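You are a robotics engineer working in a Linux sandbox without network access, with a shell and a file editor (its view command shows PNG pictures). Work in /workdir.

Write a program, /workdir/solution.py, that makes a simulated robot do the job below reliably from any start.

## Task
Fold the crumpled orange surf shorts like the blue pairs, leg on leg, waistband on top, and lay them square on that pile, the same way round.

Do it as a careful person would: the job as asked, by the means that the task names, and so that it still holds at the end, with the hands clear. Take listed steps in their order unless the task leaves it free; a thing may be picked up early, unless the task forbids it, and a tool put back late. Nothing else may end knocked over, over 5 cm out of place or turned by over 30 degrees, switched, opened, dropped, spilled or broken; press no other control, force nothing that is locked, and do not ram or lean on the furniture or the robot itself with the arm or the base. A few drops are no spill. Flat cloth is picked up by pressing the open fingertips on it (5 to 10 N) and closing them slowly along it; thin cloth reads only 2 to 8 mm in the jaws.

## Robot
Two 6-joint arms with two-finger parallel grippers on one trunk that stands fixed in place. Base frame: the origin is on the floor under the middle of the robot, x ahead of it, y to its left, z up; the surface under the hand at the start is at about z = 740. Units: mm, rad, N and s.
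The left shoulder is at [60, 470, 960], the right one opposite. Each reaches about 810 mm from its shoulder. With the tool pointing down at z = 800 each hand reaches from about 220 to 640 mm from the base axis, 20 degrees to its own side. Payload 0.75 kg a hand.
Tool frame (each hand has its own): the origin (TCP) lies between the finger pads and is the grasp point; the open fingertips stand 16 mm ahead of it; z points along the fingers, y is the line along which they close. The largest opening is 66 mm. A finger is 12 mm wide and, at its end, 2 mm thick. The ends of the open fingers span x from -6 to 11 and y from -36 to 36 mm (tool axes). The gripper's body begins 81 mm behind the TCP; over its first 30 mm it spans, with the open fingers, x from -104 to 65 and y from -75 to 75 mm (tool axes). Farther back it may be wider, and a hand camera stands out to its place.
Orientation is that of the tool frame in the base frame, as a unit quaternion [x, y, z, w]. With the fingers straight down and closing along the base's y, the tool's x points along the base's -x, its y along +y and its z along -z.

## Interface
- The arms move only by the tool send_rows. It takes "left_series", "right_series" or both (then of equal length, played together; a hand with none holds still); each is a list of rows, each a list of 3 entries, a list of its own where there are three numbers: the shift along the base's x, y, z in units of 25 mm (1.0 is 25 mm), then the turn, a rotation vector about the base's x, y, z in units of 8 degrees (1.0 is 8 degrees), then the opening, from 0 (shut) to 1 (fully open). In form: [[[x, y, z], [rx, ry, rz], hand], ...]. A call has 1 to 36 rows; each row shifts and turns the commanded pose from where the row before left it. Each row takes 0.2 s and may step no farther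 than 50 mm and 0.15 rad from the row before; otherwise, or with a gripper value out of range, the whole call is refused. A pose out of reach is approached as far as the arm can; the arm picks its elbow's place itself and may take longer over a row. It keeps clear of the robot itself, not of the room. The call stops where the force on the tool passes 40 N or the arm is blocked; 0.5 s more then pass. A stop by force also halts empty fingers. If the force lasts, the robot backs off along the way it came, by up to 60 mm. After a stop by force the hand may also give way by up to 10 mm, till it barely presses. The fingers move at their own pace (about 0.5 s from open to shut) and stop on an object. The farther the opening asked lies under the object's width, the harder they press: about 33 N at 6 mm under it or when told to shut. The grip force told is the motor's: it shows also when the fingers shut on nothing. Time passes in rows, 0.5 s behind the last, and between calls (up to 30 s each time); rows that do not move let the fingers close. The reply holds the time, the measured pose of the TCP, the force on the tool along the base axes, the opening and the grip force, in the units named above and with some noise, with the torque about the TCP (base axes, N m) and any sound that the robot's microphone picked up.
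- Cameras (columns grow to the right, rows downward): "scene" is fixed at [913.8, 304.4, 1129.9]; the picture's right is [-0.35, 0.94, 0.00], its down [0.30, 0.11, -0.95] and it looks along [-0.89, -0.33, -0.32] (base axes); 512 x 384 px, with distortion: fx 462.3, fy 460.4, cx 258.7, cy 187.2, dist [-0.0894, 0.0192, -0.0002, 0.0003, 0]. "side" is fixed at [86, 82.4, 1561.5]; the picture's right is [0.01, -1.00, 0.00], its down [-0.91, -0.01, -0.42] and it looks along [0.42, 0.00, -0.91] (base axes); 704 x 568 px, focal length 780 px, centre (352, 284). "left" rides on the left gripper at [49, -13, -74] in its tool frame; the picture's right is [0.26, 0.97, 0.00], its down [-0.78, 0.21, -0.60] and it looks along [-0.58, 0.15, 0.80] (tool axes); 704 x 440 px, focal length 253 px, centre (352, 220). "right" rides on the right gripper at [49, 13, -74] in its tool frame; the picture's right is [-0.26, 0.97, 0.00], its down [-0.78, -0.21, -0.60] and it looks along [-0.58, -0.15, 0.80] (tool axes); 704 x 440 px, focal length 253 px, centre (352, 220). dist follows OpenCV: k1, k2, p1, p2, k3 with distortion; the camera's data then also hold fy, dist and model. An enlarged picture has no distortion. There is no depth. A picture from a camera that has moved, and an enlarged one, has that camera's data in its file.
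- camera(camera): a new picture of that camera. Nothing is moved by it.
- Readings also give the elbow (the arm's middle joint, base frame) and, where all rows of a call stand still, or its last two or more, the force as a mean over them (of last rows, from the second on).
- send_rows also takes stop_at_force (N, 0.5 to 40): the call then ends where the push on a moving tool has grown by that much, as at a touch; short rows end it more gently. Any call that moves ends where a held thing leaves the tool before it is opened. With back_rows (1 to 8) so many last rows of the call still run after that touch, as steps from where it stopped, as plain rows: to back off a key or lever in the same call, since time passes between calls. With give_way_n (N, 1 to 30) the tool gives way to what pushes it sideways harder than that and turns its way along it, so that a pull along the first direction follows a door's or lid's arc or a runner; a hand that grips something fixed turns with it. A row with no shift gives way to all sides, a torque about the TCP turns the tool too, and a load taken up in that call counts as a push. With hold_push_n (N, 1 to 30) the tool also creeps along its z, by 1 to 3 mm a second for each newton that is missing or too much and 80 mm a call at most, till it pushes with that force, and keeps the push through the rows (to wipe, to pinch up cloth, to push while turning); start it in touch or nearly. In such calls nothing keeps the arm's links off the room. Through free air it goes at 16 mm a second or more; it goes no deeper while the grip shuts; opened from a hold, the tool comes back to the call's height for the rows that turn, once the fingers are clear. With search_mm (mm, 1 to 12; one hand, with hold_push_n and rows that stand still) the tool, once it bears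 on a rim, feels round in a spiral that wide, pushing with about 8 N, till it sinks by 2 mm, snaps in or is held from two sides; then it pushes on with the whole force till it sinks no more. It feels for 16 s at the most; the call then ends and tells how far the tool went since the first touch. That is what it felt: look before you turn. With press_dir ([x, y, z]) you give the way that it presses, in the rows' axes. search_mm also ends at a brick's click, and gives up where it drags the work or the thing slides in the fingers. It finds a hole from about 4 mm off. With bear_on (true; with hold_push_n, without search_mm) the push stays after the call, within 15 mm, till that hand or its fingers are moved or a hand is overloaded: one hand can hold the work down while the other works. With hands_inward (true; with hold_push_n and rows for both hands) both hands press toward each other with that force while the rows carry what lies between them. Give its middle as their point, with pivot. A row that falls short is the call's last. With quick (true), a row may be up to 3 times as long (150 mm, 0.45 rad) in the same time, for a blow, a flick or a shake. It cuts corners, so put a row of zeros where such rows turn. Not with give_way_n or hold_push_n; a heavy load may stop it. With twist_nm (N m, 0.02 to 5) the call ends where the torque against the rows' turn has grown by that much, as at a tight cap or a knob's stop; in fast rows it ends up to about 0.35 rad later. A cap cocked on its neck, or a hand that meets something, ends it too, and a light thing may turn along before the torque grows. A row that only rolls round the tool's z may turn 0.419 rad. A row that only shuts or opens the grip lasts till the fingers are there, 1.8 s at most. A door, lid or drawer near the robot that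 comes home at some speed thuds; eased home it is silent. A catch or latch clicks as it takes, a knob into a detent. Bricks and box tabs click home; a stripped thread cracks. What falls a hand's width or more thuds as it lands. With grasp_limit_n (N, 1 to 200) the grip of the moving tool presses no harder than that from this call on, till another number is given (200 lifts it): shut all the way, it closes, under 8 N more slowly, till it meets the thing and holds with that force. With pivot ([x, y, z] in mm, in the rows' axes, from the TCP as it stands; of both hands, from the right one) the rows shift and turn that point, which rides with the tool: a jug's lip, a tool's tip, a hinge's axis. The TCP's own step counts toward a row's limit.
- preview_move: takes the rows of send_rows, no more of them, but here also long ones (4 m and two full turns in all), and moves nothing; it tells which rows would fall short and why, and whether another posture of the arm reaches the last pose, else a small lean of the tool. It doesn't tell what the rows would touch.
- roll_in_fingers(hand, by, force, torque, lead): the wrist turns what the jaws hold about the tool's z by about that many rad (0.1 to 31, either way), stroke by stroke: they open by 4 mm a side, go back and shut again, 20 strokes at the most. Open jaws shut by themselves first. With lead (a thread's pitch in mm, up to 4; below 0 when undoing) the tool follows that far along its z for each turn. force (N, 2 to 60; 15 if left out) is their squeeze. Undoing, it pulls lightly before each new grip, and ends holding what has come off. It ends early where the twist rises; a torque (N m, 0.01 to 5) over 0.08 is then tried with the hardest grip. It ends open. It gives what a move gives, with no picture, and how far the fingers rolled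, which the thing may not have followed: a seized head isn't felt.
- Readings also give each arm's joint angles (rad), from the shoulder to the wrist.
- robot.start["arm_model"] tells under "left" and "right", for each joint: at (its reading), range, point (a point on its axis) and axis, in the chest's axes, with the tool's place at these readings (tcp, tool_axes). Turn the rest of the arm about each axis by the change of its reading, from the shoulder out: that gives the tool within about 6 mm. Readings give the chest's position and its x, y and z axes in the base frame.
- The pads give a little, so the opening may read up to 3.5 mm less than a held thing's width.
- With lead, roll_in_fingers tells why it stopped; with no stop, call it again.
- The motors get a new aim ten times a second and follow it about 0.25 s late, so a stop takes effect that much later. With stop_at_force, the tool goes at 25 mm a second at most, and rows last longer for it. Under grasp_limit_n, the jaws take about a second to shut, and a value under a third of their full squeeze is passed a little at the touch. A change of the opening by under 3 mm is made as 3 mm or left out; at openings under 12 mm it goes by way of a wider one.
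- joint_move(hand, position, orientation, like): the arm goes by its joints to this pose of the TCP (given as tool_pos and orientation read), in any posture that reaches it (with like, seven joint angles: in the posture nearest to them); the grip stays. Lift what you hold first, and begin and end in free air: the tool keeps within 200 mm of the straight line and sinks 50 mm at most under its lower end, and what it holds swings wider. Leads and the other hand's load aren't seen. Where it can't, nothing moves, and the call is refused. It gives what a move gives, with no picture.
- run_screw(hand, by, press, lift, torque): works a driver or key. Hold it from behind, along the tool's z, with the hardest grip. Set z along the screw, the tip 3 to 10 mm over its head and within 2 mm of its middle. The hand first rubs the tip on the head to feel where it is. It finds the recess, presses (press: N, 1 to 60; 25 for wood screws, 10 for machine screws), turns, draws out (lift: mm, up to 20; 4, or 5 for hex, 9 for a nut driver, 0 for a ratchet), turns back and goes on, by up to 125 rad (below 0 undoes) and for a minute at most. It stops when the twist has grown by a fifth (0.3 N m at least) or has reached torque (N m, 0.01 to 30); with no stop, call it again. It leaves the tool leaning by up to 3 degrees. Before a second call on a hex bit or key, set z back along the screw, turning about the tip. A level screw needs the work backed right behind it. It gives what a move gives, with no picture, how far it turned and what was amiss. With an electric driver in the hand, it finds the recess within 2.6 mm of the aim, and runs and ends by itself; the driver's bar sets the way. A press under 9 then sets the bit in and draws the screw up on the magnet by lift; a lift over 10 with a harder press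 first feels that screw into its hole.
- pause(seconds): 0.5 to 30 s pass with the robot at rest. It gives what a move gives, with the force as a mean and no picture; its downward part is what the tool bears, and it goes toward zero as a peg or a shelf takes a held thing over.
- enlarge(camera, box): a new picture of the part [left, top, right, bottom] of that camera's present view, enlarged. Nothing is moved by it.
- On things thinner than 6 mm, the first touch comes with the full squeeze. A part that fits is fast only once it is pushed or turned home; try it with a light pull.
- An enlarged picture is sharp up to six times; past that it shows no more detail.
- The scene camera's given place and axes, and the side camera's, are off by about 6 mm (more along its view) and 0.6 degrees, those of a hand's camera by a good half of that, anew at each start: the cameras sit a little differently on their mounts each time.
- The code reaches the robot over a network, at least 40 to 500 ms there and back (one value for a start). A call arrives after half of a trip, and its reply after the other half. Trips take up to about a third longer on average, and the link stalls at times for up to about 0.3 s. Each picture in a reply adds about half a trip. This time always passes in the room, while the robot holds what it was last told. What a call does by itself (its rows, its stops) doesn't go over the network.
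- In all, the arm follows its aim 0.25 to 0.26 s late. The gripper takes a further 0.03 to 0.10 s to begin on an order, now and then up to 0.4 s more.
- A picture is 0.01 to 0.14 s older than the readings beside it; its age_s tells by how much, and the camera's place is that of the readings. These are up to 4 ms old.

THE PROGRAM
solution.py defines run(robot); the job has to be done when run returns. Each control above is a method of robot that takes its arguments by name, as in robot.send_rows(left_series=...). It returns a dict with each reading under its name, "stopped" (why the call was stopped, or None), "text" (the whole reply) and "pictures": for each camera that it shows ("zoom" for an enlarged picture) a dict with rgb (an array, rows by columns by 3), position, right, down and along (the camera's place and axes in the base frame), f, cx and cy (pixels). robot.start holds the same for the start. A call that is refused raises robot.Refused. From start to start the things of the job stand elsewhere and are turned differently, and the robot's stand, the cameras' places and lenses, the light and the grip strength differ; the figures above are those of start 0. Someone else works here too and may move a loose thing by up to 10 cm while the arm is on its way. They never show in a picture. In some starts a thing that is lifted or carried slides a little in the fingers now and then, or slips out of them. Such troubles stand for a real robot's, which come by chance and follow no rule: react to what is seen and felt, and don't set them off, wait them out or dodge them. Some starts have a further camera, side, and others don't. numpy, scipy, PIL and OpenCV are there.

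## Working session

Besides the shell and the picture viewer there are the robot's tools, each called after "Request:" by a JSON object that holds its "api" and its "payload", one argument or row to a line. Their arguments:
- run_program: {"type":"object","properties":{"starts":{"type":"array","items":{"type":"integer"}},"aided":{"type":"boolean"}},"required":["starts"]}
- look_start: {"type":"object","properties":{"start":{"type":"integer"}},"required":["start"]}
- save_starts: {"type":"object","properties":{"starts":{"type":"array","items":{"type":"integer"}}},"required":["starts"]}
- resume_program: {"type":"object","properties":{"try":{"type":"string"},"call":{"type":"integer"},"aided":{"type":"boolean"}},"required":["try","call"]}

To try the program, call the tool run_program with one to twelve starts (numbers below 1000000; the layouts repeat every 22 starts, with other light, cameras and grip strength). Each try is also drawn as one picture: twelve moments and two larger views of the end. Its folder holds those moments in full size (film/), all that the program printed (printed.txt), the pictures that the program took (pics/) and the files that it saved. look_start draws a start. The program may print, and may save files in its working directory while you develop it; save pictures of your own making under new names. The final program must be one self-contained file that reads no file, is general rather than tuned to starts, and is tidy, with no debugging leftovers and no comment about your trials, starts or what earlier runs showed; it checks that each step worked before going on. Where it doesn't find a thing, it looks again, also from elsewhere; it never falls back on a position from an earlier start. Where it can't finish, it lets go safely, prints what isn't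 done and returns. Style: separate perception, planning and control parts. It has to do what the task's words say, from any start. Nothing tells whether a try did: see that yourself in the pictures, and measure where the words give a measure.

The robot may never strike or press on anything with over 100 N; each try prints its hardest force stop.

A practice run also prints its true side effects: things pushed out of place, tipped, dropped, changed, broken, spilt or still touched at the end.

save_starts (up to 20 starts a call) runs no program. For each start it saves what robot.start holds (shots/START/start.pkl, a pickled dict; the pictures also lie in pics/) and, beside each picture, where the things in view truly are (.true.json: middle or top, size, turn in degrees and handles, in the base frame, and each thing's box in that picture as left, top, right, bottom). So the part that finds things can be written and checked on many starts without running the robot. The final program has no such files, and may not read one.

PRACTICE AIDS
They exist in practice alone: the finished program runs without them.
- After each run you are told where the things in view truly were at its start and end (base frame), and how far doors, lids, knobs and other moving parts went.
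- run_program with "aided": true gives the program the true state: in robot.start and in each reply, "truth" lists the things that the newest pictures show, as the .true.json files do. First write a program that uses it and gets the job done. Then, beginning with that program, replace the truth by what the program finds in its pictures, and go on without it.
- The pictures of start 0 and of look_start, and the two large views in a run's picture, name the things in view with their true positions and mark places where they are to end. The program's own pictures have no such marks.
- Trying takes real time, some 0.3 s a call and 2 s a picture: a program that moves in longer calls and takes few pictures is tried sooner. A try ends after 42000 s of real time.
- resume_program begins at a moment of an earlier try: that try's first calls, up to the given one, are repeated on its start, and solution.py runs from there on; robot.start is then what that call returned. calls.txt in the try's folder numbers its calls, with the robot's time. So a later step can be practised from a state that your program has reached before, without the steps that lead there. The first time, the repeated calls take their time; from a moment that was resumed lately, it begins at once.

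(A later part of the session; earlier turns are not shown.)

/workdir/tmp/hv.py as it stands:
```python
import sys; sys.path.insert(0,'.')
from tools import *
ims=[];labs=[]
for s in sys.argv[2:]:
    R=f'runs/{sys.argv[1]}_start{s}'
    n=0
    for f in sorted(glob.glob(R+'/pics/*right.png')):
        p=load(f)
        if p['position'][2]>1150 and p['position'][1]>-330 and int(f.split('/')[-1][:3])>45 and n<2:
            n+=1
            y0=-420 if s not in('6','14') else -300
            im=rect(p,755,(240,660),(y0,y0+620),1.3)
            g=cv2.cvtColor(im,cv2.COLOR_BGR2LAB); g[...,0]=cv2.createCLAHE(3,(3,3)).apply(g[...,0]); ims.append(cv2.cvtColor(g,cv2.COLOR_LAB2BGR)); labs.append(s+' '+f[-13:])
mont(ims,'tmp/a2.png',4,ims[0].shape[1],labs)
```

```bash
cd /workdir; cat src/e_job.py
```

```text
# ------------------------------------------------------------------------------- the job


def need(found, what):
    if found is None:
        raise Failed(what)
    return found


class Job:
    """The steps in their order, and what is known of the pile and of the cameras."""

    def __init__(self, robot):
        self.arms = Arms(robot)
        self.start_pictures = robot.start["pictures"]
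        self.pile = None
        self.camera_turn = {}

    def do(self):
        self.survey()
        self.take_heap()
        half = self.lay_leg_on_leg()
        span = self.take_across(half)
        packet = self.lay_on_pile(span)
        self.tow(packet)
        self.check()

    def survey(self):
        """Finds the pile; its corners also tell how the cameras are turned at their far views."""
        arms = self.arms
        arms.move((1, TABLE_VIEWS[0], pile_view(PILE_PLACES[0])), quick=True)
        for hand in HANDS:
            arms.mount[hand] = mount_shift(hand, [arms.picture(hand), self.start_pictures[hand]])
        for place in PILE_PLACES:
            arms.move((1, pile_view(place)), quick=True)
            rough = find_pile(arms.look(RIGHT), place + [139, -158, 0])
            if rough is not None:
                break
        rough = need(rough, "the blue pile was not found")
        self.pile = pile = Pile(self.pile_corner(PILE_NEAR, rough.near),
                                self.pile_corner(PILE_FAR, rough.far),
                                self.pile_corner(PILE_HIP, rough.hip, yaw=-90))
        arms.table_edge = pile.near[0] - 60
        for poses in ([pile_view(pile.near)], [watch_pose(pile), ASIDE[RIGHT]]):
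            arms.move((1, *poses), quick=True)
            view = arms.look(poses[0].hand)
            seen = need(find_pile(view, pile.place(139, 120, 0)), "the blue pile was lost from view")
            self.camera_turn[poses[0].hand] = view.turn_onto([seen.near, seen.far], [pile.near, pile.far])

    def pile_corner(self, mark, guess, yaw=0, heights=(130, 55)):
        for height in heights:
            guess = need(self.arms.home_in(RIGHT, mark, guess, 0, height, yaw),
                         "a corner of the blue pile was not found")
        return guess

    def locate_heap(self):
        """The crumpled shorts, drawn to where both hands reach them."""
        arms = self.arms
        for attempt in range(6):
            arms.move((1, TABLE_VIEWS[attempt // 2]), quick=True)
            rough = find_heap(arms.look(LEFT), np.array([450.0, 110, 0]))
            hems = None if rough is None else arms.home_in(LEFT, HEM_TIPS, rough.hems, rough.turn)
            if hems is None:
                continue
            waist = arms.home_in(LEFT, WAIST_TIP, rough.waist + hems - rough.hems, rough.turn)
            if waist is None or not 200 < flat_distance(waist, hems) < 285:
                continue
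            heap = Heap(waist, hems)
            nearer = plan_draw_nearer(heap)
            if nearer is None:
                return heap
            arms.draw(*nearer)
        raise Failed("the orange shorts were not found within reach")

    def take_heap(self):
        """The left hand gets the middle of the waistband and the right one both inner hems."""
        arms = self.arms
        for _ in range(3):
            heap = self.locate_heap()
            grasps = arms.close_in([hems_grasp(heap.hems, heap.turn, 733)])
            if grasps and self.take_waist(heap) and self.take_hems(heap, grasps):
                return
            arms.let_go(TABLE + 45)
            arms.move((1, ASIDE[RIGHT]), quick=True)
        raise Failed("the waistband and the hems could not be grasped")

    def take_waist(self, heap):
        """Slides a finger under the corner where the waistband is doubled over, and shuts."""
        arms, turn = self.arms, heap.turn
        corner_ = offset(heap.waist, turn, 3, -19, TABLE + BAND_HEIGHT)

        def at(depth, z, opening=1.0):
            return spatula(corner_, turn, depth, z, opening)

        def seen_in(view, z, reach):
            seen = find_band_corner(view, at_height(corner_, z), turn, reach)
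            return at_height(corner_, z) if seen is None else seen

        arms.move((1, at(-45, 835)), quick=True)
        arms.move((3, at(-32, 782)))
        view = arms.look(LEFT)
        corner_ = find_band_corner(view, corner_, turn, 35)
        table = None if corner_ is None else arms.feel_table(at(-32, 757))
        if table is None:
            return False
        corner_, z = seen_in(view, table + BAND_HEIGHT, 25), table + 24.5
        lead = arms.creep([at(-30, z - 14), at(-24, z - 7), at(-18, z - 3), at(-12, z)])
        corner_ = seen_in(arms.look(LEFT), corner_[2], 15)
        lead = arms.creep([at(-6, z)], lead)
        for depth in (19, 28):
            way = [(2, at(depth / 2, z)), (2, at(depth, z + 1)), (1, at(depth, z + 1)),
                   (2, at(depth, z + 7, 0.4)), (2, at(depth, z + 13, 0)), (1, at(depth, z + 14, 0))]
            arms.move(*[(rows, pose.moved(lead)) for rows, pose in way])
            if arms.holds(LEFT, 3.0 if depth == 19 else 1.5):
                return True
            z -= 4
            arms.move((2, at(depth, z + 2).moved(lead)), (3, at(-8, z - 2).moved(lead)))
        return False

    def take_hems(self, heap, grasps):
        """One hem alone reads thinner than two; then the fingers try again, pressing deeper."""
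        arms = self.arms
        for z in (727, 723, None):
            arms.pinch(grasps)
            if arms.holds(RIGHT, 2.3) or z is None:
                break
            arms.move((3, grasps[0].closing(0, 5)), (2, grasps[0].hover(42)))
            grasps = arms.close_in([hems_grasp(offset(heap.hems, heap.turn, 8, 5, 751), heap.turn, z)])
            if not grasps:
                break
        return arms.holds(RIGHT, 2.3)

    def hang_free(self):
        """Lifts the shorts and parts the hands till they are held back; how far apart that is."""
        arms = self.arms
        arms.move((4, arms.aim[LEFT].moved(90 * UP), arms.aim[RIGHT].moved(110 * UP)))
        for span in range(385, 460, 12):
            arms.move((1, *hands_along(self.pile, span)))
            reached = flat_distance(arms.tip(LEFT), arms.tip(RIGHT))
            if reached < span - 14:
                break
        return reached

    def lay_leg_on_leg(self):
        arms = self.arms
        span = self.hang_free() - SLACK
        if not (arms.holds(LEFT) and arms.holds(RIGHT) and arms.move(*plan_leg_on_leg(self.pile, span))):
            raise Failed("the shorts slipped or caught while they were laid leg on leg")
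        left, right = arms.aim[LEFT].but(opening=0.35), arms.aim[RIGHT].but(opening=0.6)
        arms.move((1, left.moved(4 * UP), right.moved(2 * UP)),
                  (2, left.moved([0, 25, 15]), right.moved(8 * UP)),
                  (2, left.moved([0, 60, 80]), right.moved(90 * UP)))
        return Half.expected_at(left.tip + [-25, 25, 0])

    def locate_half(self, guess):
        """The corners of the shorts as they lie leg on leg; the pile is checked on as well."""
        arms, pile = self.arms, self.pile
        self.pile = pile.moved(self.pile_corner(PILE_HIP, pile.hip, -90, [55]) - pile.hip)
        arms.move((1, arms.aim[RIGHT].moved(70 * UP)), quick=True)
        hems = HEM_END if lies_clear(pile) else replace(HEM_END, z=780)
        corners = [arms.home_in(hand, mark, point, guess.turn, 85) for hand, mark, point in (
            (RIGHT, hems, guess.hem_end), (LEFT, BAND_END, guess.band_end), (LEFT, FOLD_END, guess.fold_end))]
        half = Half(*[need(point, "the shorts do not lie leg on leg") for point in corners[::-1]])
        return need(half if half.in_shape else None, "the shorts do not lie leg on leg")

    def smooth(self, half):
        """Wipes the legs flat and draws the hip clear of the pile."""
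        for _ in range(WIPES):
            half = self.locate_half(half)
            self.arms.wipe(*plan_wipe(half, self.pile))
        short = np.array([0, self.pile.near[1] + GAP_FOR_HIP - half.fold_end[1], 0])
        if short[1] > 22 and not lies_clear(self.pile):
            self.arms.draw(Pose(LEFT, half.place(55, 135, 729), 90 + half.turn), short + [0, 20, 0])
            half = half.moved(short)
        return self.locate_half(half)

    def take_across(self, half):
        """Both hands get the line across the hips; returns how far apart they hold it."""
        arms = self.arms
        for attempt in range(TRIES):
            half = self.smooth(half)
            hip = half.band_end + 0.63 * (half.hem_end - half.band_end) + [12, 0, 0]
            grasps = arms.close_in([fold_grasp(half.place(FOLD_AT, 0, 750)),
                                    hip_grasp(at_height(hip, 750), half.band_end, 718 - 3 * attempt)])
            if grasps and arms.pinch(grasps):
                left, right = arms.aim[LEFT], arms.aim[RIGHT]
                if FIRM: arms.move((3, left, right), grasp_limit_n=FIRM)
                slack = 18 * heading(angle_of(left.tip - right.tip))
                arms.move((2, left.moved(22 * UP), right.moved(slack + 28 * UP)),
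                          (4, left.moved(110 * UP), right.moved(slack + 120 * UP)))
                if arms.holds(LEFT) and arms.holds(RIGHT, 5.4 if attempt < TRIES - 1 else 3):
                    return flat_distance(left.tip, right.tip + slack)
                if FIRM: arms.move((1, arms.aim[LEFT], arms.aim[RIGHT]), grasp_limit_n=200)
                half = half.moved(np.array([0, -25, 0]))
            arms.let_go()
        raise Failed("the shorts lie leg on leg, but could not be taken across the hips")

    def lay_on_pile(self, span):
        arms, pile = self.arms, self.pile
        for legs in (plan_hang(arms.aim[LEFT].tip, span, pile), plan_lay(span, pile)):
            if not (arms.move(*legs) and arms.holds(LEFT) and arms.holds(RIGHT)):
                raise Failed("the shorts slipped or caught on the way to the pile")
        left = arms.aim[LEFT].but(out=0, opening=0.35)
        arms.move((2, left.moved([0, 3, 0])), (2, left.moved([-25, 40, 25])), (2, left.moved([-45, 125, 90])))
        arms.move((1, watch_pose(pile)), quick=True)
        return Packet(self.tow_grip(), span + 5, pile.turn + SLANT + 8)

    def tow_grip(self):
        return at_height(self.arms.tip(RIGHT) - self.pile.hip_error, TOW_HEIGHT)

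    def tow(self, packet):
        """In ever shorter stretches, each planned from where the far left corner is seen."""
        arms, pile = self.arms, self.pile
        for stretch in range(8):
            path = [packet.grip] + plan_tow(packet, pile)
            length = path_length(path)
            if length < 7:
                break
            lead, legs = (arms.aim[RIGHT].tip - packet.grip) * [1, 1, 0], []
            for point in along_path(path, length if length < 45 else length / 2):
                packet = packet.towed(point)
                legs.append((1, packet.hand(pile, lead)))
            if not (arms.move(*legs) and arms.holds(RIGHT)):
                raise Failed("the folded shorts slipped or caught before they were square on the pile")
            packet = replace(packet, grip=self.tow_grip())
            end = find_packet_end(arms.look(LEFT, self.camera_turn[LEFT]), packet.end, packet.turn, pile)
            if end is not None:
                packet = packet.with_end(end, pile)
        down = arms.aim[RIGHT].moved(-13 * UP)
        arms.move((2, down), (2, down.moved([-6, 0, 2], opening=0.45)), (3, down.moved([-12, 0, 70], opening=0.45)))

    def check(self):
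        self.arms.move((1, pile_view(self.pile.near), ASIDE[LEFT]), quick=True)
        over = need(overhang(self.arms.look(RIGHT, self.camera_turn[RIGHT]), self.pile),
                    "the shorts are not on the pile")
        off = [f"{edge} edge by {by:.0f} mm" for edge, by in over.items() if not -25 <= by <= 15]
        if off:
            raise Failed("the shorts lie folded on the pile, but off its " + ", ".join(off))


WIPES, TRIES, FIRM = 1, 3, 0


def run(robot):
    job = Job(robot)
    try:
        job.do()
    except (Failed, robot.Refused) as trouble:
        job.arms.let_go(TOW_HEIGHT)
        print("Not done:", trouble)
    else:
        print("The shorts lie folded on the pile.")
```

```bash
cd /workdir; cat src/d_control.py; cat exp/v1.py; cat mk3.py
```

```text
# ------------------------------------------------------------------------------- control


class Arms:
    """Moves the hands through poses and keeps track of where they are commanded to be."""

    def __init__(self, robot):
        self.robot = robot
        self.reading = robot.start
        self.aim = {hand: pose_from_reading(robot.start, Pose(hand, UP, 0.0)) for hand in HANDS}
        self.mount = {hand: np.zeros(3) for hand in HANDS}
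        self.table_edge = -np.inf

    def opening(self, hand):
        return self.reading[hand + "_opening"]

    def tip(self, hand):
        return pose_from_reading(self.reading, self.aim[hand]).tip

    def picture(self, hand):
        return self.robot.camera(camera=hand)["pictures"][hand]

    def look(self, hand, turn=np.eye(3)):
        return View(self.picture(hand), self.mount[hand], turn, self.table_edge)

    def move(self, *legs, quick=False, **options):
        """Each leg is a least number of rows and the poses at its end. False if it was stopped."""
        legs = list(legs)
        for _ in range(len(legs) + 2):
            steps, owners = self._plan(legs, 2 if quick else 1)
            ended = self._play(steps, quick=quick, **options)
            if ended is None:
                return True
            stop = self.reading["stopped"]
            if stop and "left the tool" not in stop:
                return False
            legs = legs[owners[ended] + (not stop):]
            if not legs:
                return True
        return False

    def _plan(self, legs, pace):
        now = {pose.hand: self.aim[pose.hand] for leg in legs for pose in leg[1:]}
        steps, owners = {hand: [] for hand in now}, []
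        for number, (count, *poses) in enumerate(legs):
            ends = {**now, **{pose.hand: pose.in_reach(FULL_STRETCH) for pose in poses}}
            for hand, more in steps_between(now, ends, count, pace).items():
                steps[hand] += more
            owners += [number] * len(more)
            now = {hand: steps[hand][-1][0] for hand in now}
        return steps, owners

    def _play(self, steps, **options):
        """Sends the steps; returns the one at which the robot ended early, or None."""
        for first in range(0, len(next(iter(steps.values()))), 36):
            part = {hand: some[first:first + 36] for hand, some in steps.items()}
            series = {hand + "_series": [row for _, row in some] for hand, some in part.items()}
            self.reading = self.robot.send_rows(**series, **options)
            notes = [str(note) for name, note in self.reading.items()
                     if note and (name == "stopped" or "out of reach" in name)]
            if notes:
                number = re.search(r"row (\d+)", " ".join(notes))
                row = min([int(number.group(1)) if number else 1] + [len(s) for s in part.values()]) - 1
                for hand, some in part.items():
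                    self.aim[hand] = pose_from_reading(self.reading, some[row][0])
                return first + row
            self.aim.update({hand: some[-1][0] for hand, some in part.items()})
        return None

    def lowest(self, hand):
        """The height of the lower fingertip, as read."""
        pose = pose_from_reading(self.reading, self.aim[hand])
        return pose.tip[2] - self.opening(hand) / 2 * abs(pose.axes[2, 1])

    def feel_table(self, pose):
        """Steps down from the pose till the hand stays behind; the height that it reads there."""
        self.move((3, pose))
        heights = [self.lowest(pose.hand)]
        for step in range(1, 10):
            self.move((1, pose.moved(-7 * step * UP)))
            heights.append(self.lowest(pose.hand))
            if heights[-2] - heights[-1] < 3 and heights[-1] < TABLE + 20:
                return (heights[-2] + heights[-1]) / 2
        return None

    def creep(self, poses, lag=np.zeros(3)):
        """Through the poses and exactly to the last; returns how far the aim has to lead."""
        for pose in poses[:-1]:
            self.move((2, pose.moved(lag)))
            lag = lag + np.clip(pose.tip - self.tip(pose.hand), -7, 7)
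        for _ in range(8):
            self.move((2, poses[-1].moved(lag)))
            error = poses[-1].tip - self.tip(poses[-1].hand)
            off = np.abs(error) > [2.2, 3, 1.6]
            if not off.any():
                break
            lag = lag + off * np.sign(error) * np.clip(np.abs(error), 3, 8)
        return lag

    def home_in(self, hand, mark, guess, turn, height=130, yaw=0):
        """Goes over a landmark and looks, until it is seen where it was expected. If it is not
        there, the hand looks from higher up."""
        def look_from(distance, behind):
            self.move((1, sighting(hand, at_height(guess, mark.z), yaw, distance, behind)), quick=True)
            return self.look(hand)

        for _ in range(5):
            seen = mark.close_up(look_from(height, 25), guess, turn)
            if seen is not None and flat_distance(seen, guess) < 20:
                return seen
            guess = mark.overall(look_from(330, -60), guess, turn) if seen is None else seen
            if guess is None:
                break
        return None

    def close_in(self, grasps, heights=(95, 42)):
        """Comes down to the grasps in stages and corrects them by what the hands' cameras see."""
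        safe = [g.hover(heights[0] + 50) for g in grasps]
        self.move((1, *safe), (1, *[g.hover(heights[0]) for g in grasps]), quick=True)
        stage = 0
        for _ in range(5):
            better = [g.correct(self.look(g.pose.hand)) for g in grasps]
            if any(g is None for g in better):
                return None
            change = max(flat_distance(a.pose.tip, b.pose.tip) for a, b in zip(grasps, better))
            grasps = better
            if stage == 1 and change < 12:
                return grasps
            stage = 0 if change > 50 else 1
            self.move((1, *[g.hover(heights[stage] + 45) for g in grasps]),
                      (2, *[g.hover(heights[stage]) for g in grasps]))
        return None

    def pinch(self, grasps):
        """From a hover: down, and slowly shut. What the arms trail by is made up for."""
        grasps = [replace(g, pose=g.pose.moved(np.clip(
            self.aim[g.pose.hand].tip - self.tip(g.pose.hand), -8, 8) * [1, 1, 0])) for g in grasps]
        shutting = [(min(1, i / 6), 2 * (i % 2)) for i in range(1, 10)] + [(1, 5)]
        return self.move((2, *[g.hover(12) for g in grasps]), (2, *[g.pose for g in grasps]),
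                         *[(1, *[g.closing(*stage) for g in grasps]) for stage in shutting])

    def draw(self, press, shift):
        """Presses the open fingertips on the cloth and slides it over the table."""
        start, end = press.level(), press.moved(shift).level()
        self.move((1, start.moved(120 * UP)), quick=True)
        self.move((2, start.moved(50 * UP)), (4, start), (int(np.linalg.norm(shift) / 18) + 1, end),
                  (1, end.moved(4 * UP)), (3, end.moved(90 * UP)))

    def wipe(self, pin, start, end):
        """One hand holds the cloth down while the other strokes it."""
        onward = heading(angle_of(end.tip - start.tip))
        self.move((1, pin.moved(120 * UP), start.moved(110 * UP)), quick=True)
        self.move((2, pin.moved(50 * UP), start.moved(55 * UP)), (3, pin, start), (7, end),
                  (1, end.moved(8 * onward + 12 * UP)),
                  (2, pin.moved(12 * UP), end.moved(15 * onward + 70 * UP)), (2, pin.moved(90 * UP)))

    def holds(self, hand, least=1.2):
        return self.aim[hand].opening < 0.1 and self.opening(hand) > least

    def let_go(self, height=TABLE + 25):
        """Lowers what the hands hold to that height, opens them and takes them clear."""
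        held = [pose for hand, pose in self.aim.items() if self.holds(hand)]
        low = [pose.but(tip=at_height(pose.tip, min(pose.tip[2], height))) for pose in held]
        if low:
            self.move((4, *low), (3, *[pose.but(opening=0.7) for pose in low]))
        clear = [pose.but(tip=at_height(pose.tip, max(pose.tip[2], height + 100)), opening=1)
                 for pose in self.aim.values()]
        self.move((3, *clear))

def variant_values(k):
    return dict(WIPES=1, TRIES=2, FIRM=[0, 40][k % 2], SLACK=[6, 16, 28][k % 3])
def EXTRA(G):
    def wide(j, half):
        if DBG.get('wide', 0) < 2:
            DBG['wide'] = DBG.get('wide', 0) + 1; m = half.fold_end + [130, -230, 0]; a = j.arms
            a.move((1, Pose(RIGHT, np.array([m[0] - 230, m[1] - 40, 1200]), 15).pointing_at(m + [-140, 0, 0])), quick=True); a.picture(RIGHT)
    hook(Job, 'locate_half', before=wide)
    def span(*a, **k):
        a = DBG['job'].arms
        if a.aim[RIGHT].tip[2] > 1160 and a.aim[RIGHT].opening == 0 and a.aim[LEFT].opening == 0:
            P_('%.0f>%.0f F%.0f %.1f' % (flat_distance(a.aim[LEFT].tip, a.aim[RIGHT].tip), flat_distance(a.tip(LEFT), a.tip(RIGHT)), a.reading['right_force'][1] - a.reading['left_force'][1], a.opening(RIGHT)))
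    hook(Arms, 'move', span)
"""mk3.py variants.py starts...: builds solution.py with the logging wrapper; mk3.py alone: the plain program"""
import sys,pickle,glob
src=''.join(open(f).read() for f in sorted(glob.glob('src/[a-e]_*.py')))
if sys.argv[1:]:
    src+=open('exp/dbg2.py').read()+open(sys.argv[1]).read()
    keys=[pickle.load(open(f'shots/{i}/start.pkl','rb')) for i in sys.argv[2:]]
    src+=f"KEYS={[k['left_tool_pos']+k['right_tool_pos']+list(map(float,k['pictures']['scene']['position'])) for k in keys]}\ndef variant(robot): s=robot.start; return int(np.argmin(np.linalg.norm(np.array(KEYS)-(s['left_tool_pos']+s['right_tool_pos']+list(s['pictures']['scene']['position'])),axis=1))) if KEYS else 0\n"
open('solution.py','w').write(src)
```

```bash
cd /workdir; cat src/b_perception.py; cat exp/dbg2.py
```

```text
# ---------------------------------------------------------------------------- perception

# The open fingertips in the left camera's picture (the right one's is its mirror image): the
# corner's usual pixel, its depth, the outline around it and a pixel that closes the outline.
FINGERTIPS = (
    ((270, 146), 92.7, [(-28, 3), (0, 0), (-1, 24), (-14, 46)], (-70, 70)),
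    ((436, 187), 103.0, [(28, 20), (0, 0), (-11, 20), (-7, 42)], (60, 90)),
)


class View:
    """A hand camera's picture. shift and turn put right where the camera is said to be; what
    shows nearer to the robot than x = edge is not on the table."""

    def __init__(self, picture, shift=np.zeros(3), turn=np.eye(3), edge=-np.inf):
        axes = np.array([picture[name] for name in ("right", "down", "along")], float)
        self.rgb = np.asarray(picture["rgb"])
        self.position = np.array(picture["position"]) + shift @ axes
        self.axes = axes @ turn.T
        self.edge = edge
        self.focal = picture["f"]
        self.centre = np.array([picture["cx"], picture["cy"]]) - 0.5

    def pixels(self, points):
        local = (np.asarray(points) - self.position) @ self.axes.T
        return self.centre + self.focal * local[..., :2] / np.maximum(local[..., 2:], 1)

    def points(self, pixels, z):
        """Where the rays through these pixels meet the level z."""
        rays = np.c_[(pixels - self.centre) / self.focal, np.ones(len(pixels))] @ self.axes
        return self.position + rays * (z - self.position[2]) / np.minimum(rays[:, 2:], -0.05)

    def patches(self, colour, z):
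        """Labels the patches of that colour on the table; the floor tiles are orange too."""
        mask = cv2.morphologyEx(colour(self.rgb).astype(np.uint8), cv2.MORPH_OPEN, np.ones((3, 3)))
        v, u = np.nonzero(mask)
        mask[v, u] = self.points(np.c_[u, v], z)[:, 0] > self.edge
        return cv2.connectedComponents(mask, connectivity=4)[1]

    def turn_onto(self, seen, true):
        """The turn of the camera that brings the points as seen onto their true places."""
        rays = [np.asarray(points) - self.position for points in (true, seen)]
        rays = [ray / np.linalg.norm(ray, axis=1, keepdims=True) for ray in rays]
        return Rotation.align_vectors(*rays)[0].as_matrix()


def mount_shift(hand, pictures):
    """How far a hand's camera sits off its mount, in its own axes, told by the fingertips."""
    light = np.log(np.max([np.asarray(p["rgb"]).max(axis=2) for p in pictures], axis=0) + 25.0)
    light = light.astype(np.float32)[:, ::1 if hand == LEFT else -1]
    focal, centre = pictures[0]["f"], np.array([pictures[0]["cx"], pictures[0]["cy"]])
    rows, sides = [], []
    for (u, v), depth, line, closing in FINGERTIPS:
        inside, band = np.zeros((2, 121, 121), np.uint8)
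        cv2.fillPoly(inside, [np.array(line + [closing]) + 60], 1)
        cv2.polylines(band, [np.array(line) + 60], False, 1, 6)
        bright, dark = band * (1 - inside), band * inside
        kernel = (bright / bright.sum() - dark / dark.sum()).astype(np.float32)
        score = cv2.matchTemplate(light[v - 88:v + 89, u - 88:u + 89].copy(), kernel, cv2.TM_CCORR)
        offset = np.array(np.unravel_index(score.argmax(), score.shape))[::-1] - 28
        slope = ((u, v) + offset - centre) / focal
        rows += [[1, 0, -slope[0]], [0, 1, -slope[1]]]
        sides += list(-offset * depth / focal)
    shift = np.linalg.lstsq(np.array(rows), np.array(sides), rcond=None)[0]
    return shift * [1 if hand == LEFT else -1, 1, 1]


def channels(rgb):
    return np.moveaxis(cv2.GaussianBlur(rgb, (3, 3), 0).astype(np.float32) + 1, 2, 0)


def orange(rgb):
    """Pixels much redder than the wood; sunlit cloth, whose red is clipped, looks paler."""
    red, green, blue = channels(rgb)
    ratio = green / red
    wood = ratio[(ratio > 0.62) & (ratio < 0.95) & (red > 80) & (blue < 0.9 * green)]
    limit = 0.77 * (np.median(wood) if wood.size > 1000 else 0.75)
    return (ratio < limit + 0.1 * np.clip((red - 240) / 15, 0, 1)) & (red > 75)


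def blue(rgb):
    red, green, blue_ = channels(rgb)
    return (blue_ > 1.45 * red) & (blue_ > 1.15 * green) & (blue_ > 45)


def outline(view, colour, around, radius):
    """The outline, at the height of `around`, of the patch of that colour that lies there."""
    labels = view.patches(colour, around[2])
    grid = np.mgrid[-1:1:41j, -1:1:41j, 0:0:1j].reshape(3, -1).T
    u, v = view.pixels(around + radius * grid[np.linalg.norm(grid, axis=1) < 1]).astype(int).T
    within = (u >= 0) & (u < labels.shape[1]) & (v >= 0) & (v < labels.shape[0])
    votes = np.bincount(labels[v[within], u[within]], minlength=2)[1:]
    if votes.max() < 15:
        return None
    patch = (labels == 1 + votes.argmax()).astype(np.uint8)
    rim = max(cv2.findContours(patch, cv2.RETR_EXTERNAL, cv2.CHAIN_APPROX_NONE)[0], key=len)
    return view.points(rim[:, 0].astype(float), around[2])


def rim_near(view, colour, around, radius):
    """The part of that outline within the radius, or None."""
    rim = outline(view, colour, around, radius)
    if rim is None:
        return None
    rim = rim[np.linalg.norm(rim - around, axis=1) < radius]
    return rim if len(rim) > 15 else None


def corner(rim, first, second):
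    """Where the outline's tangents that face these two headings meet."""
    normals = np.array([heading(first)[:2], heading(second)[:2]])
    return at_height(np.linalg.solve(normals, (rim[:, :2] @ normals.T).max(axis=0)), rim[0, 2])


def farthest(rim, angle):
    return rim[np.argmax(rim @ heading(angle))]


def area(rim):
    return cv2.contourArea(rim[:, :2].astype(np.float32))


@dataclass(frozen=True)
class Landmark:
    """A corner of a coloured thing: the headings that its two sides face, and its height."""

    colour: Callable
    faces: tuple
    z: float

    def on(self, rim, turn):
        return corner(rim, self.faces[0] + turn, self.faces[1] + turn)

    def overall(self, view, around, turn):
        """The corner of the whole patch that lies around there."""
        rim = outline(view, self.colour, at_height(around, self.z), 220)
        return None if rim is None else self.on(rim, turn)

    def close_up(self, view, guess, turn):
        """The corner near the guess; the search follows it a little way."""
        seen = None
        for radius in (140, 70, 70):
            rim = rim_near(view, self.colour, at_height(guess, self.z), radius)
            if rim is not None:
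                guess = seen = self.on(rim, turn)
        return seen


WAIST_TIP = Landmark(orange, (60, 120), 761)
HEM_TIPS = Landmark(orange, (160, 210), 751)
FOLD_END = Landmark(orange, (90, 180), 752)
BAND_END = Landmark(orange, (20, 90), 755)
HEM_END = Landmark(orange, (5, -85), 750)
PILE_NEAR = Landmark(blue, (90, 180), 764)
PILE_FAR = Landmark(blue, (0, 90), 770)
PILE_HIP = Landmark(blue, (180, 258), 764)
PACKET_END = Landmark(orange, (15, 90), 786)


@dataclass(frozen=True)
class Heap:
    """The crumpled shorts: the waistband points to the left and the hems to the robot."""

    waist: np.ndarray
    hems: np.ndarray

    @property
    def turn(self):
        return angle_of(self.waist - self.hems) - 53


def find_heap(view, around):
    rims = [outline(view, orange, at_height(around, mark.z), 200) for mark in (WAIST_TIP, HEM_TIPS)]
    if any(rim is None for rim in rims) or not 30e3 < area(rims[0]) < 110e3:
        return None
    turn = 0.0
    for _ in range(4):
        heap = Heap(WAIST_TIP.on(rims[0], turn), HEM_TIPS.on(rims[1], turn))
        turn = heap.turn
    return heap


# The corner where the waistband is doubled over, seen from above in the heap's own axes: the
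# fold, the tip and the band's upper edge; and some points around it that have to be cloth.
BAND_CORNER = np.array([(-22, -30), (-11, -15), (0, 0), (8, -2), (18, -9), (27, -23)], float)
BAND_CLOTH = np.array([(0, -5), (0, -15), (12, -15), (-8, -17), (-28, 5), (-15, 5)], float)
BAND_HEIGHT = 33.0


def find_band_corner(view, guess, turn, reach):
    """Fits that corner to the picture's edges, within reach of the guess and at its height."""
    margin, count = 80, 4 * reach + 1  # in cells of half a millimetre
    steps = np.arange(-2 * reach - margin, 2 * reach + margin + 1) / 2
    places = guess + np.stack(np.meshgrid(steps, steps, indexing="ij"), -1) @ axes_at(turn)
    plan = cv2.remap(view.rgb, view.pixels(places).astype(np.float32), None, cv2.INTER_LINEAR,
                     borderMode=cv2.BORDER_REPLICATE)
    light = cv2.GaussianBlur(np.log(plan + 20.0), (0, 0), 1.2)
    slope = np.stack(np.gradient(light, axis=(0, 1)), -1)

    def mean_at(values, points):
        cells = np.round(2 * points + margin).astype(int)
        return np.mean([values[i:i + count, j:j + count] for i, j in cells], axis=0)

    score = 0.0
    for a, b in zip(BAND_CORNER, BAND_CORNER[1:]):
        normal = np.array([a[1] - b[1], b[0] - a[0]]) / flat_distance(a, b)
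        contrast = np.minimum(np.linalg.norm(slope @ normal, axis=2), 0.08)
        score += flat_distance(a, b) * mean_at(contrast, np.linspace(a, b, 15))
    score *= mean_at(orange(plan), BAND_CLOTH) ** 2
    i, j = np.unravel_index(score.argmax(), score.shape)
    return places[i + margin, j + margin] if score.max() > 3 else None


@dataclass(frozen=True)
class Half:
    """The shorts leg on leg, waistband to the left, the fold toward the robot: the waistband's
    ends at the fold and away from it, and the outer corner of the hems."""

    fold_end: np.ndarray
    band_end: np.ndarray
    hem_end: np.ndarray

    @classmethod
    def expected_at(cls, fold_end):
        return cls(fold_end, fold_end + [185, 0, 0], fold_end + [255, -455, 0])

    @property
    def turn(self):
        return angle_of(self.hem_end - self.fold_end) + 57.5

    @property
    def side(self):
        return flat_distance(self.band_end, self.hem_end)

    @property
    def in_shape(self):
        return (140 < flat_distance(self.fold_end, self.band_end) < 225 and 380 < self.side < 540
                and 470 < flat_distance(self.fold_end, self.hem_end) < 620)

    def place(self, down, out, z):
        """The point that far down from the waistband and that far out from the fold."""
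        return offset(self.fold_end, self.turn, out, -down, z)

    def moved(self, shift):
        return Half(self.fold_end + shift, self.band_end + shift, self.hem_end + shift)


def edge_point(view, guess, facing):
    """Where the cloth's edge crosses the line that runs through the guess along that heading."""
    rim = rim_near(view, orange, guess, 75)
    if rim is None:
        return None
    rim = rim[np.abs((rim - guess) @ heading(facing + 90)) < 10]
    return guess + ((rim - guess) @ heading(facing)).max() * heading(facing) if len(rim) else None


PILE_SIZE = (278.0, 317.0)
PILE_HIP_ACROSS = 280.0


@dataclass(frozen=True)
class Pile:
    """The pile by the ends of its left edge, the leg-on-leg fold, and its near right corner."""

    near: np.ndarray
    far: np.ndarray
    hip: np.ndarray

    @property
    def turn(self):
        return angle_of(self.far - self.near)

    @property
    def hip_error(self):
        """How far off the right hand reads at that corner, turned as it is when it tows."""
        return self.hip - self.place(0, PILE_HIP_ACROSS, self.hip[2])

    def place(self, along, across, z):
        """The point that far along the left edge and that far to the right of it."""
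        return offset(self.near, self.turn, along, -across, z)

    def measure(self, points):
        return (points - self.near) @ axes_at(self.turn).T * [1, -1]

    def moved(self, shift):
        return Pile(self.near + shift, self.far + shift, self.hip + shift)


def find_pile(view, around):
    marks = (PILE_NEAR, PILE_FAR, PILE_HIP)
    rims = [outline(view, blue, at_height(around, mark.z), 220) for mark in marks]
    if any(rim is None for rim in rims) or area(rims[0]) < 35e3:
        return None
    turn = 0.0
    for _ in range(4):
        pile = Pile(*[mark.on(rim, turn) for mark, rim in zip(marks, rims)])
        turn = pile.turn
    return pile


def find_packet_end(view, guess, turn, pile):
    """The far left corner of the folded shorts; it hangs lower where it is off the pile."""
    for radius in (110, 70):
        z = np.interp(pile.measure(guess)[1], [-60, -35, 0], [762, 778, 790])
        rim = rim_near(view, orange, at_height(guess, z), radius)
        if rim is None:
            return None
        guess = PACKET_END.on(rim[np.linalg.norm(rim - farthest(rim, turn + 50), axis=1) < 55], turn)
    return guess


def overhang(view, pile):
    """How far the folded shorts reach out over each edge of the pile, or None."""
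    low, high = (outline(view, orange, pile.place(130, 140, z), 100) for z in (787, 805))
    if low is None or high is None:
        return None
    along, across = pile.measure(low).T
    return {"near": -along.min(), "far": pile.measure(high)[:, 0].max() - PILE_SIZE[0],
            "left": -across.min(), "right": across.max() - PILE_SIZE[1]}


import json, os, traceback
np.set_printoptions(suppress=True, precision=0, linewidth=200)
DBG = {}
I = lambda v: 'None' if v is None else ' '.join('%.0f' % x for x in np.ravel(v))
P_ = lambda *a: print(*a, end='; ')
class SPY:
    def __init__(s, robot):
        s.r = robot; s.start = robot.start; s.Refused = robot.Refused; s.f = open('log.jsonl', 'w'); s.tr = s.blue = s.pending = None; s.n = 0; s.arms = None; DBG['spy'] = s; s.log('start', robot.start)
    def log(s, tag, r):
        for t in r.get('truth', []):
            if t['name'].startswith('orange'): s.tr = t
            if 'blue' in t['name'] and t['centre'][2] > 758:
                if s.blue and flat_distance(s.blue['centre'], t['centre']) + abs(s.blue['yaw'] - t['yaw']) > 3: P_('PILE MOVED', s.n, I(np.subtract(t['centre'], s.blue['centre'])[:2]))
                s.blue = t
        d = {k: v for k, v in r.items() if k not in ('pictures', 'text', 'arm_model')}; d['tag'] = tag; d['call'] = s.n; s.n += 1
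        if s.arms: d['aim'] = {h: [*p.tip, p.yaw, p.out, p.across, p.opening] for h, p in s.arms.aim.items()}
        s.f.write(json.dumps(d, default=lambda o: o.tolist()) + '\n'); s.f.flush(); return r
    def flush(s):
        if s.pending: r, s.pending = s.pending, None; s.log('move', r)
    def send_rows(s, **k):
        s.flush(); r = s.r.send_rows(**k); odd = [f'{a[:24]} {str(b)[:60]}' for a, b in r.items() if a.startswith('stopped in') or 'out of reach' in a]
        if odd: P_(f'!{s.n} t={r["time"]}', *odd)
        s.pending = r; return r
    def camera(s, camera): s.flush(); return s.log('cam ' + camera, s.r.camera(camera=camera))
def hook(owner, name, after=None, before=None):
    old = owner[name] if isinstance(owner, dict) else getattr(owner, name)
    def new(*a, **k):
        if before: before(*a, **k)
        r = old(*a, **k)
        if after: after(r, *a, **k)
        return r
    owner.__setitem__(name, new) if isinstance(owner, dict) else setattr(owner, name, new)
def true_pile():
    b = DBG['spy'].blue
    if not b: return DBG['job'].pile
    c = np.array(b['centre'], float); t = b['yaw'] + 90; n = c - 139 * heading(t) + 158.5 * heading(t + 90); return Pile(n, n + 278 * heading(t), n + 280 * heading(t - 90))
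def GRIP(tag):
    a = DBG['job'].arms; P_(tag, *['%.1f/%.0f' % (a.opening(h), a.reading[h + '_grip_force']) for h in HANDS if a.opening(h) < 30])
def on_survey(r, j):
    p = true_pile(); P_('pile', I(p.near[:2]), 'err', ', '.join(I((getattr(j.pile, n) - getattr(p, n))[:2]) for n in ('near', 'far', 'hip')))
def on_half(h, *a):
    if not isinstance(h, Half): return
    t = DBG['spy'].tr; m = lambda p: I(((np.array(p) - h.fold_end) @ axes_at(h.turn).T)[::-1] * [-1, 1])
    print('\n half t%.0f turn %.0f x %.0f gap %.0f' % (DBG['job'].arms.reading['time'], h.turn, h.fold_end[0], h.fold_end[1] - DBG['job'].pile.near[1]), 'W', m(h.band_end), 'O', m(h.hem_end), 'side %.0f' % h.side, end=' ')
    if t: c = np.array(t['own_corners']); P_('| err N', I((h.fold_end - t['neck'])[:2]), 'W', I((h.band_end - c[2:].mean(0))[:2]), 'O', m(c[0]), ',', m(c[1]), 'dW %.0f' % flat_distance(c[2], c[3]), 'top %.0f' % t['top_z'])
def on_plan(path, packet, pile):
    t = DBG['spy'].tr; s = packet
    for q in path: s = s.towed(q)
    P_('h', I(pile.measure(packet.grip)), 'th %.0f' % (packet.turn - pile.turn), 'N', I(pile.measure(DBG['end']) if DBG.get('end') is not None else None), '/', I(true_pile().measure(np.array(t['neck']))) if t else '', 'L%.0f' % path_length([packet.grip] + path))
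def on_check(r, view, pile):
    t = DBG['spy'].tr; print('\n over', None if r is None else I(list(r.values())), end=' ')
    if t:
        p = true_pile(); m = p.measure(np.array(t['corners'] + t['own_corners'] + [t['neck']])); true = [-m[:, 0].min(), m[:, 0].max() - 278, -m[:, 1].min(), m[:, 1].max() - 317]
        P_('true', I(true), 'OK' if all(-25 <= x <= 15 for x in true) else 'off', '| box', ', '.join(I(q) for q in m[:4]), '|', ', '.join(n + ' ' + I(q) for n, q in zip(['O', 'O', 'W', 'W', 'N'], m[4:])), 'top %.0f' % t['top_z'], 't', DBG['job'].arms.reading['time'])
def at_hang(*a):
    pass
real_run = run
def run(robot):
    spy = SPY(robot); G = globals(); k = variant(spy); values = variant_values(k); G.update(values); P_('variant', k, *values.values())
    def made(r, j, robot): DBG['job'] = j; spy.arms = j.arms
    if not G.get('HOOKED'):
        G['HOOKED'] = True
        hook(Job, '__init__', lambda r, j, robot: (DBG.update(job=j), setattr(DBG['spy'], 'arms', j.arms))); hook(Arms, '_play', lambda *a, **k: DBG['spy'].flush())
        hook(Job, 'survey', on_survey); hook(Job, 'locate_half', on_half); hook(G, 'plan_tow', on_plan); hook(G, 'overhang', on_check)
        hook(G, 'find_packet_end', lambda r, *a: DBG.update(end=r)); hook(Arms, 'draw', lambda r, a, p, s: P_('draw', I(s[:2]))); hook(Arms, 'let_go', before=lambda *a: GRIP('LET GO'))
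        hook(Job, 'take_waist', lambda r, *a: GRIP('waist %s' % r)); hook(Arms, 'pinch', lambda r, a, g: GRIP('pinch lean %.0f' % np.hypot(g[-1].pose.out, g[-1].pose.across)))
        hook(Job, 'take_across', lambda r, *a: GRIP('span %.0f' % r)); hook(Job, 'lay_on_pile', lambda *a: (GRIP('laid'), print()))
        hook(G, 'plan_wipe', lambda r, h, p: P_('wipe z', I(r[1].tip[2])))
        EXTRA(G)
    DBG.pop('end', None); DBG.pop('wide', None)
    try: real_run(spy)
    except Exception: print(traceback.format_exc()[-600:])
```

```bash
cd /workdir; cat geo2.py pk.py hv.py wt.py; cat runs/037_start19/printed.txt; cat dry5.py
```

```text
"""geo2.py globs: cross pinch geometry and the packet's shape"""
import sys
from tools import *
import os
from scipy.spatial.transform import Rotation as Rot
def tip(d,h): return np.array(d[h+'_tool_pos'])+16*Rot.from_quat(d[h+'_orientation']).as_matrix()[:,2]
I=lambda v:' '.join('%4.0f'%x for x in np.ravel(v))
for R in sorted(sum([glob.glob(g) for g in sys.argv[1:]],[])):
    L=[json.loads(l) for l in open(R+'/log.jsonl')]; t=None
    for d in L:
        o=[x for x in d.get('truth',[]) if x['name'].startswith('orange')]; t=o[0] if o else t; d['t']=t
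    L=[d for d in L if 'aim' in d and 'right_opening' in d]
    ks=[k for k,d in enumerate(L) if k and d['aim']['right'][6]==0 and L[k-1]['aim']['right'][6]==1 and L[k-1]['aim']['left'][6]>.5]
    for k in ks:
        a,b,c=L[k-1],L[k],L[k+1] if L[k+1]['aim']['right'][2]>800 else L[k+2]
        N=lambda d:np.array(d['t']['neck'])[:2]; W=lambda d:np.array(d['t']['own_corners'])[2:,:2].mean(0); O=lambda d:np.array(d['t']['own_corners'])[:2,:2]
        n=np.linalg.norm; C=tip(b,'left')[:2]; H=tip(b,'right')[:2]
        s=f"{R[5:]:12s} aimH {I(b['aim']['right'][:2])} slide {I(H-b['aim']['right'][:2])} slideC {I(C-b['aim']['left'][:2])} dW {I(W(b)-W(a))} dN {I(N(b)-N(a))} dO {I((O(b)-O(a)).mean(0))} | pre CN {n(b['aim']['left'][:2]-N(a)):.0f} HW {n(b['aim']['right'][:2]-W(a)):.0f} post CN {n(C-N(b)):.0f} HW {n(H-W(b)):.0f} CH {n(C-H):.0f} up CN {n(tip(c,'left')-c['t']['neck']):.0f} HW {n(tip(c,'right')-np.mean(c['t']['own_corners'][2:],0)):.0f} o {c['right_opening']}"
        if k==ks[-1] and L[-1]['t']['top_z']>805 and L[-1]['t']['lies_open']<.36:
            q=np.array(L[-1]['t']['corners'])[:,:2]; e=L[-1]; nl=q[np.argmin(q@[1,-1])]; nr=q[np.argmin(q@[1,1])]; u=N(e)-nl; u/=n(u); F=np.array([u,[u[1],-u[0]]])
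            s+=f"\n      packet: N {I(F@(N(e)-nl))} hip {I(F@(nr-nl))} W {I(F@(W(e)-nl))} LH {(F@(W(e)-nr))[0]:.0f} O {I((O(e)-nl)@F.T)} | O rel. H-N:"
            for d in L[k+3:]:
                if d['aim']['right'][6]==0 and d['aim']['right'][2]<830 and d['aim']['left'][6]>0 and d.get('truth'):
                    h=tip(d,'right')[:2]; v=N(d)-h; l=n(v); v/=l; s+=f" [{l:.0f} {I(np.array([v,[v[1],-v[0]]])@(O(d).mean(0)-h))}]".replace('  ',' ')
        print(s)
"""pk.py RUN cols starts: the views from over the pile after the lay, rectified"""
import sys
from tools import *
ims=[];labs=[]
for s in sys.argv[3:]:
    s,*sel=s.split(':'); R=f'runs/{sys.argv[1]}_start{s}'
    F=[f for f in sorted(glob.glob(R+'/pics/*right.png')) if json.load(open(f[:-4]+'.json'))['position'][2]>1150 and int(f[-13:-10])>25]
    for f in ([F[int(i)] for i in sel[0].split(',')] if sel else F):
        ims.append(rect(load(f),785,(210,650),(-640,-130),1.3)); labs.append(s+' '+f[-13:-10])
mont(ims,'tmp/a2.png',int(sys.argv[2]),ims[0].shape[1],labs)
"""hv.py RUN cols n starts: wide views of the half"""
import sys
from tools import *
ims=[];labs=[]
for s in sys.argv[4:]:
    R=f'runs/{sys.argv[1]}_start{s}'
    n=0; y0=None
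    for f in sorted(glob.glob(R+'/pics/*right.png')):
        p=load(f)
        if p['position'][2]>1150 and p['position'][1]>-230 and int(f.split('/')[-1][:3])>45 and n<int(sys.argv[3]):
            n+=1
            if y0 is None: y0=int(p['position'][1])-270; x0=int(p['position'][0])+95
            im=rect(p,755,(x0,x0+420),(y0,y0+620),1.35)
            g=cv2.cvtColor(im,cv2.COLOR_BGR2LAB); g[...,0]=cv2.createCLAHE(3,(3,3)).apply(g[...,0]); ims.append(cv2.cvtColor(g,cv2.COLOR_LAB2BGR)); labs.append(s+' '+f[-13:-10])
mont(ims,'tmp/a2.png',int(sys.argv[2]),ims[0].shape[1],labs)
"""wt.py RUN cols starts: the left camera's watch views"""
import sys
from tools import *
ims=[];labs=[]
for s in sys.argv[3:]:
    s,*sel=s.split(':'); R=f'runs/{sys.argv[1]}_start{s}'; A=sorted(glob.glob(R+'/pics/*left.png')); pos=lambda f:np.array(json.load(open(f[:-4]+'.json'))['position'])
    F=[f for f in A if pos(f)[1]<-20 and pos(f)[2]>1050]
    for f in ([F[int(i)] for i in sel[0].split(',')] if sel else F):
        ims.append(cv2.imread(f)); labs.append(s+' '+f[-13:-9]+str(pos(f).round()))
mont(ims,'tmp/a1.png',int(sys.argv[2]),1600//int(sys.argv[2]),labs)
variant 7 1 2 40 16; pile 294 -154 err 1 20, 5 7, 6 -5; draw 0 -119; waist True 6.3/5; pinch lean 6 6.3/4 8.4/12; 385>381 F-3 4.8; 397>385 F5 4.8; 409>393 F1 4.8; 
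 half t86 turn -2 x 296 gap 359 W -2 184 O 450 286 side 463 | err N -1 6 W 9 5 O 420 260 , 453 253 dW 10 top 808; wipe z 762; draw 0 46; 
 half t107 turn -2 x 297 gap 386 W 1 182 O 470 300 side 484 | err N 0 8 W 3 6 O 461 273 , 475 256 dW 8 top 803; pinch lean 22 8.8/19 10.5/19; span 193 4.0/21 8.2/15; laid 7.8/14; 
h 191 92 th 50 N None / 206 -221 L358; h 201 209 th 46 N 226 -98 / 214 -111 L186; h 119 238 th 26 N 255 -53 / 257 -55 L97; h 73 229 th 17 N 275 -33 / 271 -36 L51; h 49 224 th 11 N 286 -18 / 273 -18 L26; h 27 213 th 5 N 288 -4 / 276 -4 L47; h 8 201 th -2 N 291 11 / 278 7 L41; h 20 214 th 2 N 287 6 / 276 8 L74; 
 over 7 8 5 -16 true 17 3 -10 -26 off | box 10 10, -17 268, 279 183, 281 10 | O 139 291, O 176 277, W 279 183, W 269 188, N 276 10 top 817 t 144.5; The shorts lie folded on the pile.
"""dry run of solution.py against a kinematic stub that draws flat outlines"""
import sys,pickle,json,numpy as np,os,importlib.util,cv2,time
from scipy.spatial.transform import Rotation as Rot
sys.path.insert(0,'/workdir/exp'); import lib2
AX=np.array([[0.2565,0.9666,0.0],[-0.775,0.2062,-0.5974],[-0.5776,0.1525,0.8021]])
HEAP=[(455,264,768),(442,266,765),(415,270,768),(385,222,750),(330,175,745),(355,140,745),(305,135,750),(290,103,752),(300,88,750),(290,72,752),(300,60,750),(385,-10,760),(470,0,750),(572,-22,745),(604,78,742),(500,200,750)]
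PILE=[(-139,158),(139,158),(139,-27),(61,-60),(61,-158),(-139,-110)]
class Stub:
    class Refused(Exception): pass
    def __init__(s,i):
        s.start=pickle.load(open(f'/workdir/shots/{i}/start.pkl','rb')); T=s.start['truth']=[t for c in ('side','scene','right') for t in json.load(open(f'/workdir/shots/{i}/pics/000_{c}.true.json'))['things']]; s.s=dict(s.start); s.s.pop('arm_model')
        s.t=[t for t in T if t['name'].startswith('orange')][0]; f,a=lib2.heap_frame(s.t); s.cloth=np.array([[*f(x,y),z] for x,y,z in HEAP])
        b=[t for t in T if 'blue' in t['name'] and t['centre'][2]>758] or [dict(name='blue',centre=[436,-410,764],yaw=-89)]; T+=b; s.pile=np.array([[x+b[0]['centre'][0],y+b[0]['centre'][1],768] for x,y in PILE]); s.k=0
        s.fing={h:(np.asarray(s.start['pictures'][h]['rgb']).max(2)<70)&(np.arange(440)[:,None]>135) for h in('left','right')}; s.n=0
    def send_rows(s,**k):
        s.s=dict(s.s); n=0; s.n+=1; was=s.s['left_opening']
        for h in('left','right'):
            J=[]
            for r in k.get(h+'_series',[]):
                m=3 if k.get('quick') else 1
                assert np.linalg.norm(r[0])*25<=50*m and np.radians(np.linalg.norm(r[1])*8)<=.15*m and 0<=r[2]<=1
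                p=np.array(s.s[h+'_tool_pos'])+np.array(r[0])*25; s.s[h+'_tool_pos']=p.tolist(); R=Rot.from_rotvec(np.radians(r[1])*8)*Rot.from_quat(s.s[h+'_orientation'])
                s.s[h+'_orientation']=R.as_quat().tolist(); s.s[h+'_opening']=max(5.6,r[2]*66); w,j=lib2.joints(h,p,R.as_matrix()); J.append([w,*j])
            n=max(n,len(J)); J=np.array(J)
            if len(J) and (J[:,0].max()>598.5 or np.abs(np.diff(J[:,1],prepend=J[0,1])).max()>(45 if k.get('quick') else 25) or J[:,2].max()>120 or J[:,2].min()<8 or np.abs(J[:,3]).max()>165): print('\n  PLAN',s.n,h,'reach %.0f'%J[:,0].max(),'q4',J[:,1].round(),'q5',J[:,2].min().round(),J[:,2].max().round(),'q6',J[:,3].min().round(),J[:,3].max().round())
        assert n<=36
        if was<6 and s.s["left_opening"]>6:
            s.k+=1; x,y,_=s.s['left_tool_pos']
            if s.k==1: y-=45; s.cloth=np.array([(x-25,y,750),(x+160,y,750),(x+235,y-230,750),(x+265,y-455,750),(x-25,y-430,750)]); s.t=dict(s.t,own_corners=[[0,0,0]]*4,neck=[x,y,750]); s.pulled=False
            else: s.cloth=s.pile*[1,1,0]+[-15,20,782]; c=s.cloth.tolist(); s.t=dict(s.t,corners=c[:4],own_corners=[c[4],c[4],c[2],c[2]],neck=c[1])
        if s.k==0 and len(k.get('left_series',[]))>12 and 'right_series' not in k and not k.get('quick') and s.s['left_opening']>60: s.cloth=s.cloth+np.sum([r[0] for r in k['left_series']],0)*[25,25,0]
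        if s.k==1 and not s.pulled and len(k.get('left_series',[]))>10 and 'right_series' not in k and not k.get('quick'): s.cloth=s.cloth+np.sum([r[0] for r in k['left_series']],0)*[25,25,0]; s.pulled=True
        s.s['time']=round(s.s['time']+n*.2+.7,1); return s.s
    def enlarge(s,**k): return {}
    def camera(s,camera):
        s.s['time']+=.3
        if camera not in('left','right'): return dict(truth=[s.t])
        R=Rot.from_quat(s.s[camera+'_orientation']).as_matrix(); m=np.array([1,1 if camera=='left' else -1,1]); A=AX*m*np.array([[m[1]],[1],[1]])@R.T; c=np.array(s.s[camera+'_tool_pos'])+R@(np.array([48.8,-12.8,-73.6])*m)
        im=np.full((440,704,3),(165,125,85),np.uint8)
        for V,col in((s.pile,(40,80,170)),(s.cloth,(200,85,40))):
            X=np.concatenate([np.linspace(a,b,30) for a,b in zip(V,np.roll(V,-1,0))]); d=(X-c)@A.T; u=d[:,:2]/np.maximum(d[:,2:],5)*252.9+[351.5,219.5]; cv2.fillPoly(im,[np.round(u).astype(np.int32)],col)
        im[s.fing[camera]]=30
        if os.environ.get('SAVE'): cv2.imwrite(f'dry_{s.n}_{camera}.png',im[:,:,::-1])
        return dict(truth=[s.t],pictures={camera:dict(rgb=im,position=c,right=A[0],down=A[1],along=A[2],f=252.9,cx=352,cy=220)})
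sp=importlib.util.spec_from_file_location('sol','/workdir/solution.py'); m=importlib.util.module_from_spec(sp); sys.modules['sol']=m; sp.loader.exec_module(m)
os.chdir('/workdir/tmp')
m.find_band_corner=lambda v,g,t,r:g
def feel(s,p): s.move((3,p)); s.move((3,p.moved([0,0,-25]))); return 740
m.Arms.feel_table=feel
m.find_packet_end=lambda v,g,t,p:g
for i in sys.argv[1:]:
    print('\n== start',i); t=time.process_time(); m.run(Stub(int(i))); print('cpu %.1f'%(time.process_time()-t))
```

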